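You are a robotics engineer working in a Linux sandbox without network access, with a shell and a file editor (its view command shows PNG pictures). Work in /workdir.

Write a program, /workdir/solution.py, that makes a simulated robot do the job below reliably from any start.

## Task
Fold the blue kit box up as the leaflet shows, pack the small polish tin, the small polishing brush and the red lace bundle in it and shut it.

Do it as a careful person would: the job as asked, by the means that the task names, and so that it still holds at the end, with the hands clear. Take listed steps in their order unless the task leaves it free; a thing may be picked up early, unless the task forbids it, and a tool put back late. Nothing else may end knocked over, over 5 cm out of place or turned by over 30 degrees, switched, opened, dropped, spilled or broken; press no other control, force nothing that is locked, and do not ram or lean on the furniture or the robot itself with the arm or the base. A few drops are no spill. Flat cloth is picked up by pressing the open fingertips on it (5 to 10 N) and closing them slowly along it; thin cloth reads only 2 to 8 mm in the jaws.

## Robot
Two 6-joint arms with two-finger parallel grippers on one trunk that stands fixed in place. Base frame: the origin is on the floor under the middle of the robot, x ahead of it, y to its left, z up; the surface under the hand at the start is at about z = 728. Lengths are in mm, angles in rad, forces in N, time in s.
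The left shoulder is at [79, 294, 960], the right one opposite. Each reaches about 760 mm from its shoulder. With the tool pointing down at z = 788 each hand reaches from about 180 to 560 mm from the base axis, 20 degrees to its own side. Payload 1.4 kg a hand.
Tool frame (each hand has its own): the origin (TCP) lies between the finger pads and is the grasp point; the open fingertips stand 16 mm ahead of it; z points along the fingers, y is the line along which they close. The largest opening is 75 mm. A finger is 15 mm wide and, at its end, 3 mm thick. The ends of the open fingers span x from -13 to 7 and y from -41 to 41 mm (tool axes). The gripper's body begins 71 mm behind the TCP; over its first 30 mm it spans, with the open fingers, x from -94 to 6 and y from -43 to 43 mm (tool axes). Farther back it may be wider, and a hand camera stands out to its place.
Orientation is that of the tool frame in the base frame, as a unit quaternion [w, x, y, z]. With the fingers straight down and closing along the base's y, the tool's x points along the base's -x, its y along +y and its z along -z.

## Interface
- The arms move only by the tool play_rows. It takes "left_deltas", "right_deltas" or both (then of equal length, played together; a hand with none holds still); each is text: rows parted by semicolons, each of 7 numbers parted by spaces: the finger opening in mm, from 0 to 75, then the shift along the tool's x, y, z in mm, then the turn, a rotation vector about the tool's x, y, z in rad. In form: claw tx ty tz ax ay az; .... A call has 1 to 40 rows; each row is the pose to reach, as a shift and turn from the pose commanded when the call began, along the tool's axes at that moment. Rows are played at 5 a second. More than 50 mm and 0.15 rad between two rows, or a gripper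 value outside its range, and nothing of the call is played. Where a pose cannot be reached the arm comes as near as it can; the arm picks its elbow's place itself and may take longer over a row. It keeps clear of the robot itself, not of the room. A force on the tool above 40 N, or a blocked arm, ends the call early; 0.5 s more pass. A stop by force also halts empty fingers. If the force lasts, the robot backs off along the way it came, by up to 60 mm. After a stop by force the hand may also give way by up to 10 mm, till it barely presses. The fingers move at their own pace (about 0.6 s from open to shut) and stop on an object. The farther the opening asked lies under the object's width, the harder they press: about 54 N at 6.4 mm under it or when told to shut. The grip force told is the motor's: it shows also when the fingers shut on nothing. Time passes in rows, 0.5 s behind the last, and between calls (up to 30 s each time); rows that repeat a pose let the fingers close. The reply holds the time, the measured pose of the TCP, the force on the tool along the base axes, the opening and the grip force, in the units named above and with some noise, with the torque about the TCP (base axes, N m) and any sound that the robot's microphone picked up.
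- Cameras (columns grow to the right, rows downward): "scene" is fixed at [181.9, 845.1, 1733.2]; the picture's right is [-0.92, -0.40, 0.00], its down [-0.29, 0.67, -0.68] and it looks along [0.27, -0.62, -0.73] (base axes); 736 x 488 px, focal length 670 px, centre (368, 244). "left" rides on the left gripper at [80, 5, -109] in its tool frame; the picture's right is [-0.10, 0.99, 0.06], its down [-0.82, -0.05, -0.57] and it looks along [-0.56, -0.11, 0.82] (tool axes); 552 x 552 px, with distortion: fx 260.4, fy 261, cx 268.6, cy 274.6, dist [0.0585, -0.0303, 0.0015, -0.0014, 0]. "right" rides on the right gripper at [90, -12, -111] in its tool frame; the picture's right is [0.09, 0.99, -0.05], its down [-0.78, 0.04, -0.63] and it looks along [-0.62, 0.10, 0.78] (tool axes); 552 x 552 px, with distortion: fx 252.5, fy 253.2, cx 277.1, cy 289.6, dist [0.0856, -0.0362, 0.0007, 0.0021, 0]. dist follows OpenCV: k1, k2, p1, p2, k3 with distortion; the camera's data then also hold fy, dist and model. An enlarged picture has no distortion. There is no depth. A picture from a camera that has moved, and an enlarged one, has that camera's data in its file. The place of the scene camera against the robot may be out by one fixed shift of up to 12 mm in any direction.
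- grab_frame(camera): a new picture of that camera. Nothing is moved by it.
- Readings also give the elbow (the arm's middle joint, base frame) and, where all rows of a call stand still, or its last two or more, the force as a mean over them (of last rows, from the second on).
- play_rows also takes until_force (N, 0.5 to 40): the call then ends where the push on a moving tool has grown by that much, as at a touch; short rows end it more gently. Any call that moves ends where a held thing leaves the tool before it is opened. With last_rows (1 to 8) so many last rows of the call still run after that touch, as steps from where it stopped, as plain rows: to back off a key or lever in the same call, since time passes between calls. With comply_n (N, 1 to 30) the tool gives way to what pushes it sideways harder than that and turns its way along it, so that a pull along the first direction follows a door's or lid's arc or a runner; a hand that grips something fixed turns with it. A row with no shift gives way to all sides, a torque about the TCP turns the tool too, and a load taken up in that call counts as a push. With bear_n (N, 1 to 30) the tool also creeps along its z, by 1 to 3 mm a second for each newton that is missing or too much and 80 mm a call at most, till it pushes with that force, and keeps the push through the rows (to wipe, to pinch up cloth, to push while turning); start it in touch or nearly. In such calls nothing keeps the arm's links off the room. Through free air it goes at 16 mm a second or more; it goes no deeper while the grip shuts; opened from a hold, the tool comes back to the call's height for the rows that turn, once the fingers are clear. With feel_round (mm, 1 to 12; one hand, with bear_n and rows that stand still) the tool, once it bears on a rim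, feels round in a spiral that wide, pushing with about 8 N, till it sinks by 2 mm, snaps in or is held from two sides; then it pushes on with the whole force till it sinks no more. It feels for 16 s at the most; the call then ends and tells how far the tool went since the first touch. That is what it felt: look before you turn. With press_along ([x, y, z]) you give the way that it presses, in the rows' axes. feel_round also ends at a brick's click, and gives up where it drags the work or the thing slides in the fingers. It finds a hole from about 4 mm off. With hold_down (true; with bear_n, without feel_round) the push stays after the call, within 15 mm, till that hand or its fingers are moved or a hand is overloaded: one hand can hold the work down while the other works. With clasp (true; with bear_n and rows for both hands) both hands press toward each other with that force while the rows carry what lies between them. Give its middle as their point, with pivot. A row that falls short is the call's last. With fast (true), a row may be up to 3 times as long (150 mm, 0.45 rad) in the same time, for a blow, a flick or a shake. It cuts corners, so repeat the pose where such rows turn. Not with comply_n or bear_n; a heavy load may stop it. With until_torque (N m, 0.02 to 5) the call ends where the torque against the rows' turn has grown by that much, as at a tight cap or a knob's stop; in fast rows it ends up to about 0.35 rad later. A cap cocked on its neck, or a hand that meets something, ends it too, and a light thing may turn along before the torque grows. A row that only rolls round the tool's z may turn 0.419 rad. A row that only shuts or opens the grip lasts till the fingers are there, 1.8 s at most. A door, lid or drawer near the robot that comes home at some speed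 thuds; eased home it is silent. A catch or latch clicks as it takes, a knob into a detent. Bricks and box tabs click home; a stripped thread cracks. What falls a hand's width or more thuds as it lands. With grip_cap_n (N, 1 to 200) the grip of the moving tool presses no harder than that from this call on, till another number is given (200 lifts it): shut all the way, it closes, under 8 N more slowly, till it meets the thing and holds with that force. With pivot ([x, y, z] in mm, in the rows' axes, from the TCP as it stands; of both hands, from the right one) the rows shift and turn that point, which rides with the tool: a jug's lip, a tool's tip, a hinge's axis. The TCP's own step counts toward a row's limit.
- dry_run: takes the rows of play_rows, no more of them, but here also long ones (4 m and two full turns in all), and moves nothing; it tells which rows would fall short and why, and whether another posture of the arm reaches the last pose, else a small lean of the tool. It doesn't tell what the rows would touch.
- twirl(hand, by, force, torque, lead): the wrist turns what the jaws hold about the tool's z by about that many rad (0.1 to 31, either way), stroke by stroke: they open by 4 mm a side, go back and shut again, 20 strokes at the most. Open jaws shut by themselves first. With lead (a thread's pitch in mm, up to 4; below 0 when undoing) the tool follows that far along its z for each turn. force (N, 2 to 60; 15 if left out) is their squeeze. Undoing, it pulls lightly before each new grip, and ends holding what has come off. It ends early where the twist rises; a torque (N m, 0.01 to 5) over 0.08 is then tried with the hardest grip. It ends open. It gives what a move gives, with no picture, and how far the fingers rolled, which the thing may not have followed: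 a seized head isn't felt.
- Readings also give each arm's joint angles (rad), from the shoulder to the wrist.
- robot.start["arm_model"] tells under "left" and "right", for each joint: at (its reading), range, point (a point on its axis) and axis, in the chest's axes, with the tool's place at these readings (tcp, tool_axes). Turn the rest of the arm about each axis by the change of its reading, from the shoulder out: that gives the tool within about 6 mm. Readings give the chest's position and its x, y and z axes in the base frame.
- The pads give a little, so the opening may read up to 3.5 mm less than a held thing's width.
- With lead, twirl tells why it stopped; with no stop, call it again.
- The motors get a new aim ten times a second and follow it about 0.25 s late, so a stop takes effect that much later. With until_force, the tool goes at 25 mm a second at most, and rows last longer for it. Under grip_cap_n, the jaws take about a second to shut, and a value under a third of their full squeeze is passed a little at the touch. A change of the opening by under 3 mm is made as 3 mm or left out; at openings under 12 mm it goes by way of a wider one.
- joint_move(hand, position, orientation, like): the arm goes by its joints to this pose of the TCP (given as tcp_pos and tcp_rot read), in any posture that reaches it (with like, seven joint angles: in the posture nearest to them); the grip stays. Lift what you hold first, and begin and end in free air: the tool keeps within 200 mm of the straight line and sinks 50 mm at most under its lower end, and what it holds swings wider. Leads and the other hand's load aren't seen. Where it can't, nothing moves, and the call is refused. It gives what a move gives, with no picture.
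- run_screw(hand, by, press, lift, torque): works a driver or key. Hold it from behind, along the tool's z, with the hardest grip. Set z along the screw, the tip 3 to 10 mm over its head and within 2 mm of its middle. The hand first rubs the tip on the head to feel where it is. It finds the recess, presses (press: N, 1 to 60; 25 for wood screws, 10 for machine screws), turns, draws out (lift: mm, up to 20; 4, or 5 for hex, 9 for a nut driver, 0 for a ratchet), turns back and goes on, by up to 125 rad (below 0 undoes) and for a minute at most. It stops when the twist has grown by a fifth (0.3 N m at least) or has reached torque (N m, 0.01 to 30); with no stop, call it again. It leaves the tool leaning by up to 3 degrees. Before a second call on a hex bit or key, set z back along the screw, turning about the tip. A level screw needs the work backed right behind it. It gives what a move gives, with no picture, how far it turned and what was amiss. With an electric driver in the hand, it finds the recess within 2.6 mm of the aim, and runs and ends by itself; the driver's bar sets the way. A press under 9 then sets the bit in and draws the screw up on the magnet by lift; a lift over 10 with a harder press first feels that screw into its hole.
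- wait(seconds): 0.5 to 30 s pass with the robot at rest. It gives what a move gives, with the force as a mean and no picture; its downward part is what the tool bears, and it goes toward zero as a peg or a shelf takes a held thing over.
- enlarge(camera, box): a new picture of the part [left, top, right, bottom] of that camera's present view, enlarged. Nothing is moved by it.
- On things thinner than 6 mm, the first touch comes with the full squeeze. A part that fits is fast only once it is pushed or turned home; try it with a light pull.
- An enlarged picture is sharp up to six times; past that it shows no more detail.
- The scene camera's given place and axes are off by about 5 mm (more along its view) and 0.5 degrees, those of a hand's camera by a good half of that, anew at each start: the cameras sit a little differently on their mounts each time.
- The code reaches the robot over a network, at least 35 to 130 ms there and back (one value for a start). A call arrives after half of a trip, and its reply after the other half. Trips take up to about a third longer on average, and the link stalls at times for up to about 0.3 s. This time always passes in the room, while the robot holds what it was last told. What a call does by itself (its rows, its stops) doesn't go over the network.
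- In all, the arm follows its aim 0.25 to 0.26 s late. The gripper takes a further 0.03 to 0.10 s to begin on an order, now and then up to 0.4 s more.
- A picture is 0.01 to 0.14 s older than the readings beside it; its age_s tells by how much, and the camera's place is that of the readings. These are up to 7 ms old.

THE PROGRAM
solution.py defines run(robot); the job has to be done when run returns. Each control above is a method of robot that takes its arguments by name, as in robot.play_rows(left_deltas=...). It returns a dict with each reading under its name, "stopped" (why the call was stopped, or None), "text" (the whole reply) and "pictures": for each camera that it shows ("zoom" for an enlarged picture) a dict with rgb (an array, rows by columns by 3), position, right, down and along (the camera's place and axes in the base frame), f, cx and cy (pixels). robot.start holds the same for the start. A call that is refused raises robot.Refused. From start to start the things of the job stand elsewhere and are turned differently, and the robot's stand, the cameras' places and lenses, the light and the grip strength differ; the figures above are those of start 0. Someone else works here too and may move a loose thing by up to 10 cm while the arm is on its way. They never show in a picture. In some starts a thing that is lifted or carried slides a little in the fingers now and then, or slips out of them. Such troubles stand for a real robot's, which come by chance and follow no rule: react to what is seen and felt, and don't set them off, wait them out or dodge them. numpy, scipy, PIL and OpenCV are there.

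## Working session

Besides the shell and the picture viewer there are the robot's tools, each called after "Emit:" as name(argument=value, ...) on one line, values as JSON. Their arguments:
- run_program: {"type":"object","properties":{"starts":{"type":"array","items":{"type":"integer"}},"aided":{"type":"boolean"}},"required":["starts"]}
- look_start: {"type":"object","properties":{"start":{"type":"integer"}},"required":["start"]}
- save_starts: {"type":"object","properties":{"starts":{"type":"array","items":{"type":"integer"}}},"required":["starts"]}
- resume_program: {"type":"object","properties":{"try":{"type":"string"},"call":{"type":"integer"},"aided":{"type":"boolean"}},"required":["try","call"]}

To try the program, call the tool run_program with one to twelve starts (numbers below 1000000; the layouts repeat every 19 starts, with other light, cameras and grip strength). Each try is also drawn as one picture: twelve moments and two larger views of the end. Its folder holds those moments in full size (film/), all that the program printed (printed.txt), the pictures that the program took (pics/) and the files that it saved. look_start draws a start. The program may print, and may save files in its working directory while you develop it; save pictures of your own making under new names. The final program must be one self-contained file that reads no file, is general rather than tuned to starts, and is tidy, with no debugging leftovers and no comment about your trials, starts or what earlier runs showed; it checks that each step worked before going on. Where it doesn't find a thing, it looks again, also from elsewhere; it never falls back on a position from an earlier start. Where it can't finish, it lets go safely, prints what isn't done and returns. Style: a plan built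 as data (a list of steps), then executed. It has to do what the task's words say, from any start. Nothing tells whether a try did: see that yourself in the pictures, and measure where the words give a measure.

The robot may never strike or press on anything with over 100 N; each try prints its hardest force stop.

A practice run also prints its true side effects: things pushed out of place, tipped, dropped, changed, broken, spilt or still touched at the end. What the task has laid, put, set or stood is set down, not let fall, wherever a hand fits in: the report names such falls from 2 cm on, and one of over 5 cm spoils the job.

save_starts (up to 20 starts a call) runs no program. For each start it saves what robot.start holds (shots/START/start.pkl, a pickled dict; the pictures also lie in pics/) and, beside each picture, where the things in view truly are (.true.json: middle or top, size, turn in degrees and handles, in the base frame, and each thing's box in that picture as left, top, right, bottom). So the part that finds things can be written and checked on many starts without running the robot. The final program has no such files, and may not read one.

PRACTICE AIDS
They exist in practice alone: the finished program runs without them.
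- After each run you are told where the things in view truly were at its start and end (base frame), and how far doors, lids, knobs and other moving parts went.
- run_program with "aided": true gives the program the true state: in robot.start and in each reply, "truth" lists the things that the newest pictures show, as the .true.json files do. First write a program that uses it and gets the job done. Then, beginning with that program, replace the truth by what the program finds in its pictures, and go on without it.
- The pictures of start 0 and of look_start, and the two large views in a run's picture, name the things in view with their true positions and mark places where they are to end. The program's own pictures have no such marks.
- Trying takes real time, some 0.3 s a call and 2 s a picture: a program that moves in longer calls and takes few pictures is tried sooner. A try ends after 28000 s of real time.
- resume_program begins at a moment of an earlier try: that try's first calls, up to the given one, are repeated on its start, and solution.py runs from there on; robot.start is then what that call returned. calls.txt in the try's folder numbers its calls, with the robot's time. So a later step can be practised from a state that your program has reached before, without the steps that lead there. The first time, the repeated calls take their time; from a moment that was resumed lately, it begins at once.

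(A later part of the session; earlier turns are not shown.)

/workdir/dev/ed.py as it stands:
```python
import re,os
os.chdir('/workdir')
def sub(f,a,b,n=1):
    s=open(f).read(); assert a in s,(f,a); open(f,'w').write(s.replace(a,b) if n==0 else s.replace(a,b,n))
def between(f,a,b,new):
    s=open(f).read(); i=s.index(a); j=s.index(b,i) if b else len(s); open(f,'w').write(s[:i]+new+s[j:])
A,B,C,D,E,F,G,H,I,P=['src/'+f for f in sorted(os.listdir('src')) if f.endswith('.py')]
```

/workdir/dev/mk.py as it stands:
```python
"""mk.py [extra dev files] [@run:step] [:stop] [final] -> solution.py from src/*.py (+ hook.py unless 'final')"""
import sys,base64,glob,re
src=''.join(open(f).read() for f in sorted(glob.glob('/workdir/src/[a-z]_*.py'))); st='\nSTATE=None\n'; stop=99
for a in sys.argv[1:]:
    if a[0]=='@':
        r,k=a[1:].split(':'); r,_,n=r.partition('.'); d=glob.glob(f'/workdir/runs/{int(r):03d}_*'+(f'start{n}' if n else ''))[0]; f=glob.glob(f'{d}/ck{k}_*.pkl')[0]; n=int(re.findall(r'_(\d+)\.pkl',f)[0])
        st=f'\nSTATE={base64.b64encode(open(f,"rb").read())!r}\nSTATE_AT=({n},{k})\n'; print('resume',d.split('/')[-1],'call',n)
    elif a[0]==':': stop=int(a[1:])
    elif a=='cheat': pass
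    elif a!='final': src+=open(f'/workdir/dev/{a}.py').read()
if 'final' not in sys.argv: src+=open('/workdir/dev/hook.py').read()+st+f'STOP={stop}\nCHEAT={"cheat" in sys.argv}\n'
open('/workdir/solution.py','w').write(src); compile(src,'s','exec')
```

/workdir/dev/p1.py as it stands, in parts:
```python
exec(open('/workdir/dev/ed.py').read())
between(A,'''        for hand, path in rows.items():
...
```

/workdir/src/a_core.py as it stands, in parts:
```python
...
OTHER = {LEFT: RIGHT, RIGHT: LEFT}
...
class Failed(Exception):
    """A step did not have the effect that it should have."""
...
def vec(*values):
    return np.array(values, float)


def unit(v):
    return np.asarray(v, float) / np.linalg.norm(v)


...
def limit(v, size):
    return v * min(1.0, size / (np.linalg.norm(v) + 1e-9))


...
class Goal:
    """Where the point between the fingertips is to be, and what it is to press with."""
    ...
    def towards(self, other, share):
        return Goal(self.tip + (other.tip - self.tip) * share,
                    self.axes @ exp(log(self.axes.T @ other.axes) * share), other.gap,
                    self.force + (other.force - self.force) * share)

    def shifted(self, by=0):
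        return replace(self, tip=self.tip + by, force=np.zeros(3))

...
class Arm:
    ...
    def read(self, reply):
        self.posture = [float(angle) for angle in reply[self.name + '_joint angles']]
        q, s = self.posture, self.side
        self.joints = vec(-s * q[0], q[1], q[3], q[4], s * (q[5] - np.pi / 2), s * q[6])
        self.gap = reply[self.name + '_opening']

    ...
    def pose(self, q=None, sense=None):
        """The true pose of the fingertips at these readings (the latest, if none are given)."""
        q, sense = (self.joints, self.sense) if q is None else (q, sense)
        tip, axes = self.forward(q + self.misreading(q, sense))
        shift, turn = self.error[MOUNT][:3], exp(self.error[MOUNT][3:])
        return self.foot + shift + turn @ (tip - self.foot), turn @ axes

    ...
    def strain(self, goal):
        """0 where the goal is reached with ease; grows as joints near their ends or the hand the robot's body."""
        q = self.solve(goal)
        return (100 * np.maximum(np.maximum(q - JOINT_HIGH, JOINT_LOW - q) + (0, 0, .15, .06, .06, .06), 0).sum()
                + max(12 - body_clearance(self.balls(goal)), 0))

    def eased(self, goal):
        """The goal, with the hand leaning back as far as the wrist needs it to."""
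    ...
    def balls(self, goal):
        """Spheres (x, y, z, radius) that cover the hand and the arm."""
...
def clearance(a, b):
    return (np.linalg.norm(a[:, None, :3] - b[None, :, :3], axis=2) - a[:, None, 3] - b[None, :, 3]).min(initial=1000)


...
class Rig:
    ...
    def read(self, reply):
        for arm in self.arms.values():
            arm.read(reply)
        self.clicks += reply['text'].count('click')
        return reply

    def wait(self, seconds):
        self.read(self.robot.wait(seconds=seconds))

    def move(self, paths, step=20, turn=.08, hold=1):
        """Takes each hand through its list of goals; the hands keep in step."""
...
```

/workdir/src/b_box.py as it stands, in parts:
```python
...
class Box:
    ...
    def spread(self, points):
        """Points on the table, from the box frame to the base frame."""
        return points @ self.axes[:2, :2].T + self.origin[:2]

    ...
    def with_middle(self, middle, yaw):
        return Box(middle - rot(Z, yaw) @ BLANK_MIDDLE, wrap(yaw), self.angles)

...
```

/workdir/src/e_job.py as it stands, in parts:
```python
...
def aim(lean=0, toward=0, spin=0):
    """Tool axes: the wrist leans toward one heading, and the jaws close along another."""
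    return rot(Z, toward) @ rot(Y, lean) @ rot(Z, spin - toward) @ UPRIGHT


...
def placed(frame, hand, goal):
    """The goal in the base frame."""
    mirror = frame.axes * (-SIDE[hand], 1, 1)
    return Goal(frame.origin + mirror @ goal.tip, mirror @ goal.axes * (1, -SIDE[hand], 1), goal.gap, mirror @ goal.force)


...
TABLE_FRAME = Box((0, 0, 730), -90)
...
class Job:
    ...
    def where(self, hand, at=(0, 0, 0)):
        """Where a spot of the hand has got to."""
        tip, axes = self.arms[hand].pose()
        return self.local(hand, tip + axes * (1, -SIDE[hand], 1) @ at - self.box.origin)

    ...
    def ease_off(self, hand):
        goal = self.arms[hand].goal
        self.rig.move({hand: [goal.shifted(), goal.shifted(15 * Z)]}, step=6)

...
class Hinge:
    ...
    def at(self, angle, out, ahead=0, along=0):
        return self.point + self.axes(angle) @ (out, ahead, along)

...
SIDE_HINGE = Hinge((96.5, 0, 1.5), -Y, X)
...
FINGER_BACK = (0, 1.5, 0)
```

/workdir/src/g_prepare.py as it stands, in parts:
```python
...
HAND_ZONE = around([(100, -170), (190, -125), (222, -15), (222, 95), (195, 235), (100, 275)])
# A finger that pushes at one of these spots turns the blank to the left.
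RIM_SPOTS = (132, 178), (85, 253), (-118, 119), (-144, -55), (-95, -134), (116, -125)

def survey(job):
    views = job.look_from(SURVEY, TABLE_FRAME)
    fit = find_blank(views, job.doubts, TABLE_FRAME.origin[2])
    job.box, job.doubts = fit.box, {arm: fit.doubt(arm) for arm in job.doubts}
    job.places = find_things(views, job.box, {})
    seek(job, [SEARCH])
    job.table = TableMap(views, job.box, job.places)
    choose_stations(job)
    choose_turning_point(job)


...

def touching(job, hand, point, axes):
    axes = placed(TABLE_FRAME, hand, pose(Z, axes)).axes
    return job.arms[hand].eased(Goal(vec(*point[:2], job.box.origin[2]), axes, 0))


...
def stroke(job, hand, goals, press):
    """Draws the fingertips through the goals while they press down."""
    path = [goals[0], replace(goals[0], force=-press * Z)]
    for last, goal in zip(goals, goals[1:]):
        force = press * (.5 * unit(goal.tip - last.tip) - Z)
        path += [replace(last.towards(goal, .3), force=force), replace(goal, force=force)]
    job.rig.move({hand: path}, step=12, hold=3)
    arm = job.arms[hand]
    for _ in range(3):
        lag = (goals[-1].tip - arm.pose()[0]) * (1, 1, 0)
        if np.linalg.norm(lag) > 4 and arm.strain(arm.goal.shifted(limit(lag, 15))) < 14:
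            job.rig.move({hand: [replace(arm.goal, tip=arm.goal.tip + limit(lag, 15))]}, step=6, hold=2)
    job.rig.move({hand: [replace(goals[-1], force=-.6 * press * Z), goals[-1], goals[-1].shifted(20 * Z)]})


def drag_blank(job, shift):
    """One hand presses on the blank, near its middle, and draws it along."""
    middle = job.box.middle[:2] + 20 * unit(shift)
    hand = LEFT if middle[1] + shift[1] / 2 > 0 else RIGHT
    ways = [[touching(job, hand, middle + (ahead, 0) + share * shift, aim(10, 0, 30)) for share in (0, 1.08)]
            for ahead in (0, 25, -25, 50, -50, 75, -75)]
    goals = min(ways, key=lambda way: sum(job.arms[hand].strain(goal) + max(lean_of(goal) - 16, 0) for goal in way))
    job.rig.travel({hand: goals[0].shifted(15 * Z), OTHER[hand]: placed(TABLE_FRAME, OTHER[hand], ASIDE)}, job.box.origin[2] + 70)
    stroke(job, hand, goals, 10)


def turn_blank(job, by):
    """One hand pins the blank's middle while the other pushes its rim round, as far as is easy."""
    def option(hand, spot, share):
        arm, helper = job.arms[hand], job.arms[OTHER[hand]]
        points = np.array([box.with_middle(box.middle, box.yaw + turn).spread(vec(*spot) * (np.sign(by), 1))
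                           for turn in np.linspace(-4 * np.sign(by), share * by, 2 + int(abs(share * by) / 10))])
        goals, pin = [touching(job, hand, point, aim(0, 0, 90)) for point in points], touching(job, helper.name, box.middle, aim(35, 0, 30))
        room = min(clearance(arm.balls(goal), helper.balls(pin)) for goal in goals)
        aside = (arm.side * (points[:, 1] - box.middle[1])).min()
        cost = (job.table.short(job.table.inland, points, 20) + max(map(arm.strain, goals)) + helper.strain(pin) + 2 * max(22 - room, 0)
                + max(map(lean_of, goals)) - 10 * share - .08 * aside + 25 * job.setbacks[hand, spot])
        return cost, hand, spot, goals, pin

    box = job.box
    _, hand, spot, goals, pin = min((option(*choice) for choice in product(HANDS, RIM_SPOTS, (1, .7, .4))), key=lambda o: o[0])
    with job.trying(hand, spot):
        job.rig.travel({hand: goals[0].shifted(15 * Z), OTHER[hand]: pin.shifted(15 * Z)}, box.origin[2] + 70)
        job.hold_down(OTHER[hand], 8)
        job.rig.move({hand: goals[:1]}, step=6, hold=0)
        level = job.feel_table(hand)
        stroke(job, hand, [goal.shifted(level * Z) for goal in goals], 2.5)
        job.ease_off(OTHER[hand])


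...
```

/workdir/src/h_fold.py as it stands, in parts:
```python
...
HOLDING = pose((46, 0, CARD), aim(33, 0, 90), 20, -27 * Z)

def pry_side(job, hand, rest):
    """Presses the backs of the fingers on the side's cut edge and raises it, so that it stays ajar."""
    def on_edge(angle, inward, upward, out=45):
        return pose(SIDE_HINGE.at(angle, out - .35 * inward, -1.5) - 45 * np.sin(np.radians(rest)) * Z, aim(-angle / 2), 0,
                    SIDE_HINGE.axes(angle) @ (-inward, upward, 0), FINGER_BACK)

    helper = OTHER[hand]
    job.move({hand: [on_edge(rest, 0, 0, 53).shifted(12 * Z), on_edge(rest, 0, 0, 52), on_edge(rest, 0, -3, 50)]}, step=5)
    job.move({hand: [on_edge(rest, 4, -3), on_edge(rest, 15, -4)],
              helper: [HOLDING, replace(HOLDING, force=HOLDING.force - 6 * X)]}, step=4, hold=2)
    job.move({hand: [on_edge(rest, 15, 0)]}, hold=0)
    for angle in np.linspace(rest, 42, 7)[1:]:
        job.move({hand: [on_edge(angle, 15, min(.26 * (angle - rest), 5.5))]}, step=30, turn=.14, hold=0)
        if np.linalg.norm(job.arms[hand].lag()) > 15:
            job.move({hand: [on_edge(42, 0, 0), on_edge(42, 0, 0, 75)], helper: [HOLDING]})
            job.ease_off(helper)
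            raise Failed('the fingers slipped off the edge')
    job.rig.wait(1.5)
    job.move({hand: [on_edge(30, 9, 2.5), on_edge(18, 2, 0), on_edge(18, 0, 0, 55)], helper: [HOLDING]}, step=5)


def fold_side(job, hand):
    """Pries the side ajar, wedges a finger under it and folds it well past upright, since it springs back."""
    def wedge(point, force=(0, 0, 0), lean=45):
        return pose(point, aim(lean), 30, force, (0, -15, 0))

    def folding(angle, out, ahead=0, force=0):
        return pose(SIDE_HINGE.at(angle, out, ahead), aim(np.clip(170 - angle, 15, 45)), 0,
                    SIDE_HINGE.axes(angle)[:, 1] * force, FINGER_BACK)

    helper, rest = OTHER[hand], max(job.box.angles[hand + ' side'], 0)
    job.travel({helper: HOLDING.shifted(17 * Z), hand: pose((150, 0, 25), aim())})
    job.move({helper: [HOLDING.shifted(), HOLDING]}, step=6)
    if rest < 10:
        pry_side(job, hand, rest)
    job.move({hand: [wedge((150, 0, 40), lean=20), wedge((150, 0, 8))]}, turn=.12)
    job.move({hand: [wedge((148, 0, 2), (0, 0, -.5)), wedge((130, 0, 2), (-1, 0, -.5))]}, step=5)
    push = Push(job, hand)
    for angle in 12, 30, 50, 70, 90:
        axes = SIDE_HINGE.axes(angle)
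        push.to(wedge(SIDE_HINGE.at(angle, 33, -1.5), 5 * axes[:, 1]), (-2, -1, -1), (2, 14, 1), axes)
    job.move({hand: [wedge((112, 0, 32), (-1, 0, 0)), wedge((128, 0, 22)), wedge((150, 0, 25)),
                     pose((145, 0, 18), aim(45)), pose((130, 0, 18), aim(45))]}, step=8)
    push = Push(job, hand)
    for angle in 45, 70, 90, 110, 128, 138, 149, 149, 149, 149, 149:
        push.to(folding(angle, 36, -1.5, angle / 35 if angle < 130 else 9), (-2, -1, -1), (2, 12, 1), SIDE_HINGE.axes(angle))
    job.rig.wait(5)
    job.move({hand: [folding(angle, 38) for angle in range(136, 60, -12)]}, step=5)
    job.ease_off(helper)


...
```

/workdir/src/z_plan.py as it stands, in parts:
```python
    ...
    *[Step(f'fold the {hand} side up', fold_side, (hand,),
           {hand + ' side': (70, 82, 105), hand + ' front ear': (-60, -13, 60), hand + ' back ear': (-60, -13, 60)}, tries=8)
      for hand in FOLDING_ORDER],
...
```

```bash
cd /workdir; cat > dev/p2.py <<'E'
exec(open('/workdir/dev/ed.py').read())
between(G,'# A finger that pushes at one','\n\ndef survey','''# Spots on the rim, and the force with which a finger there turns the pinned blank to the left.
RIM_SPOTS = {(132, 178): (-2.7, 0), (85, 253): (-2, -.6), (-118, 119): (0, -2.8),
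             (-144, -55): (3, 0), (-95, -134): (1.8, 0), (116, -125): (0, 3)}
''')
sub(G,'''def touching(job, hand, point, axes):
    axes = placed(TABLE_FRAME, hand, pose(Z, axes)).axes
    return job.arms[hand].eased(Goal(vec(*point[:2], job.box.origin[2]), axes, 0))''','''def touching(job, hand, point, axes, force=(0, 0, 0)):
    axes = placed(TABLE_FRAME, hand, pose(Z, axes)).axes
    return job.arms[hand].eased(pose(vec(*point[:2], job.box.origin[2]), axes, 0, force))''')
between(G,'''    path = [goals[0], replace(goals[0], force=-press * Z)]''','def drag_blank','''    arm, end = job.arms[hand], goals[-1].shifted()
    path = [goals[0].shifted(), replace(goals[0], force=-press * Z)]
    for last, goal in zip(goals, goals[1:]):
        force = goal.force + press * (.5 * unit(goal.tip - last.tip) - Z)
        path += [replace(last.towards(goal, .3), force=force), replace(goal, force=force)]
    job.rig.move({hand: path}, step=12, hold=3)
    for _ in range(3):
        lag = limit((end.tip - arm.pose()[0]) * (1, 1, 0), 15)
        if np.linalg.norm(lag) > 4 and arm.strain(arm.goal.shifted(lag)) < 14:
            job.rig.move({hand: [replace(arm.goal, tip=arm.goal.tip + lag)]}, step=6, hold=2)
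    job.rig.move({hand: [replace(end, force=-.6 * press * Z), end, end.shifted(20 * Z)]})


''')
between(G,'''        points = np.array([box.with_middle(box.middle, box.yaw + turn).spread(vec(*spot)''','''        room = min(clearance(arm.balls(goal), helper''','''        stages = [box.with_middle(box.middle, box.yaw + turn) for turn in np.linspace(-4 * way, share * by, 2 + int(abs(share * by) / 10))]
        points = np.array([stage.spread(vec(*spot) * (way, 1)) for stage in stages])
        goals = [touching(job, hand, point, aim(0, 0, 90), stage.axes[:, :2] * (way, 1) @ RIM_SPOTS[spot])
                 for point, stage in zip(points, stages)]
        pin = touching(job, helper.name, box.middle, aim(35, 0, 30))
''')
sub(G,'''    box = job.box
    _, hand, spot, goals, pin = min(''','''    box, way = job.box, np.sign(by)
    _, hand, spot, goals, pin = min(''')
sub(G,'job.rig.move({hand: goals[:1]}, step=6, hold=0)','job.rig.move({hand: [goals[0].shifted()]}, step=6, hold=0)')
sub(G,'[goal.shifted(level * Z) for goal in goals], 2.5)','[replace(goal, tip=goal.tip + level * Z) for goal in goals], 2.5)')
between(H,'def pry_side','def fold_side','''def pry_side(job, hand, rest):
    """Presses the backs of the fingers on the side's cut edge and raises it, so that it stays ajar."""
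    def on_edge(angle, inward, upward, out=45):
        return pose(SIDE_HINGE.at(angle, out - .35 * inward, -1.5) - deeper, aim(-angle / 2), 0,
                    SIDE_HINGE.axes(angle) @ (-inward, upward, 0), FINGER_BACK)

    helper, deeper = OTHER[hand], 45 * np.sin(np.radians(rest)) * Z
    job.move({hand: [on_edge(rest, 0, 0, 53).shifted(12 * Z), on_edge(rest, 0, 0, 52), on_edge(rest, 0, -3, 50)]}, step=5)
    job.move({hand: [on_edge(rest, 4, -3), on_edge(rest, 15, -4)],
              helper: [HOLDING, replace(HOLDING, force=HOLDING.force - 6 * X)]}, step=4, hold=2)
    job.move({hand: [on_edge(rest, 15, 0)]}, hold=0)
    for angle in np.arange(rest + 7, 56, 7):
        job.move({hand: [on_edge(angle, np.interp(angle, (21, 42), (15, 10.5)), min(.26 * (angle - rest), 5))]}, 30, .14, hold=0)
        x, _, z = job.where(hand) + deeper - SIDE_HINGE.point
        if np.hypot(x, z) < 30:
            job.move({hand: [on_edge(42, 0, 0), on_edge(42, 0, 0, 75)], helper: [HOLDING]})
            job.ease_off(helper)
            raise Failed('the fingers slipped off the edge')
        if np.degrees(np.arctan2(z, x)) > 38:
            break
    job.rig.wait(1.5)
    job.move({hand: [on_edge(30, 7, 2.5), on_edge(18, 2, 0), on_edge(18, 0, 0, 55)], helper: [HOLDING]}, step=5)


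''')
sub(H,'}, 30, .14, hold=0)','},\n                 step=30, turn=.14, hold=0)')
sub(P,"' side': (70, 82, 105)","' side': (76, 84, 105)")
E
python3 dev/p2.py; python3 dev/mk.py; grep -h -o -E "(rs|ls)=[0-9]+(\([+-][0-9]+\))?" <(grep -h -B1 "^## 8 " runs/06[6-9]*/log.txt runs/073*/log.txt) | sort | uniq -c | sort -k2 | awk '{printf "%s×%s ", $2,$1}'
```

```text
ls=85×2 ls=86×6 ls=86(-3)×1 ls=87×9 rs=71×1 rs=85×2 rs=86×5 rs=87×10 
```

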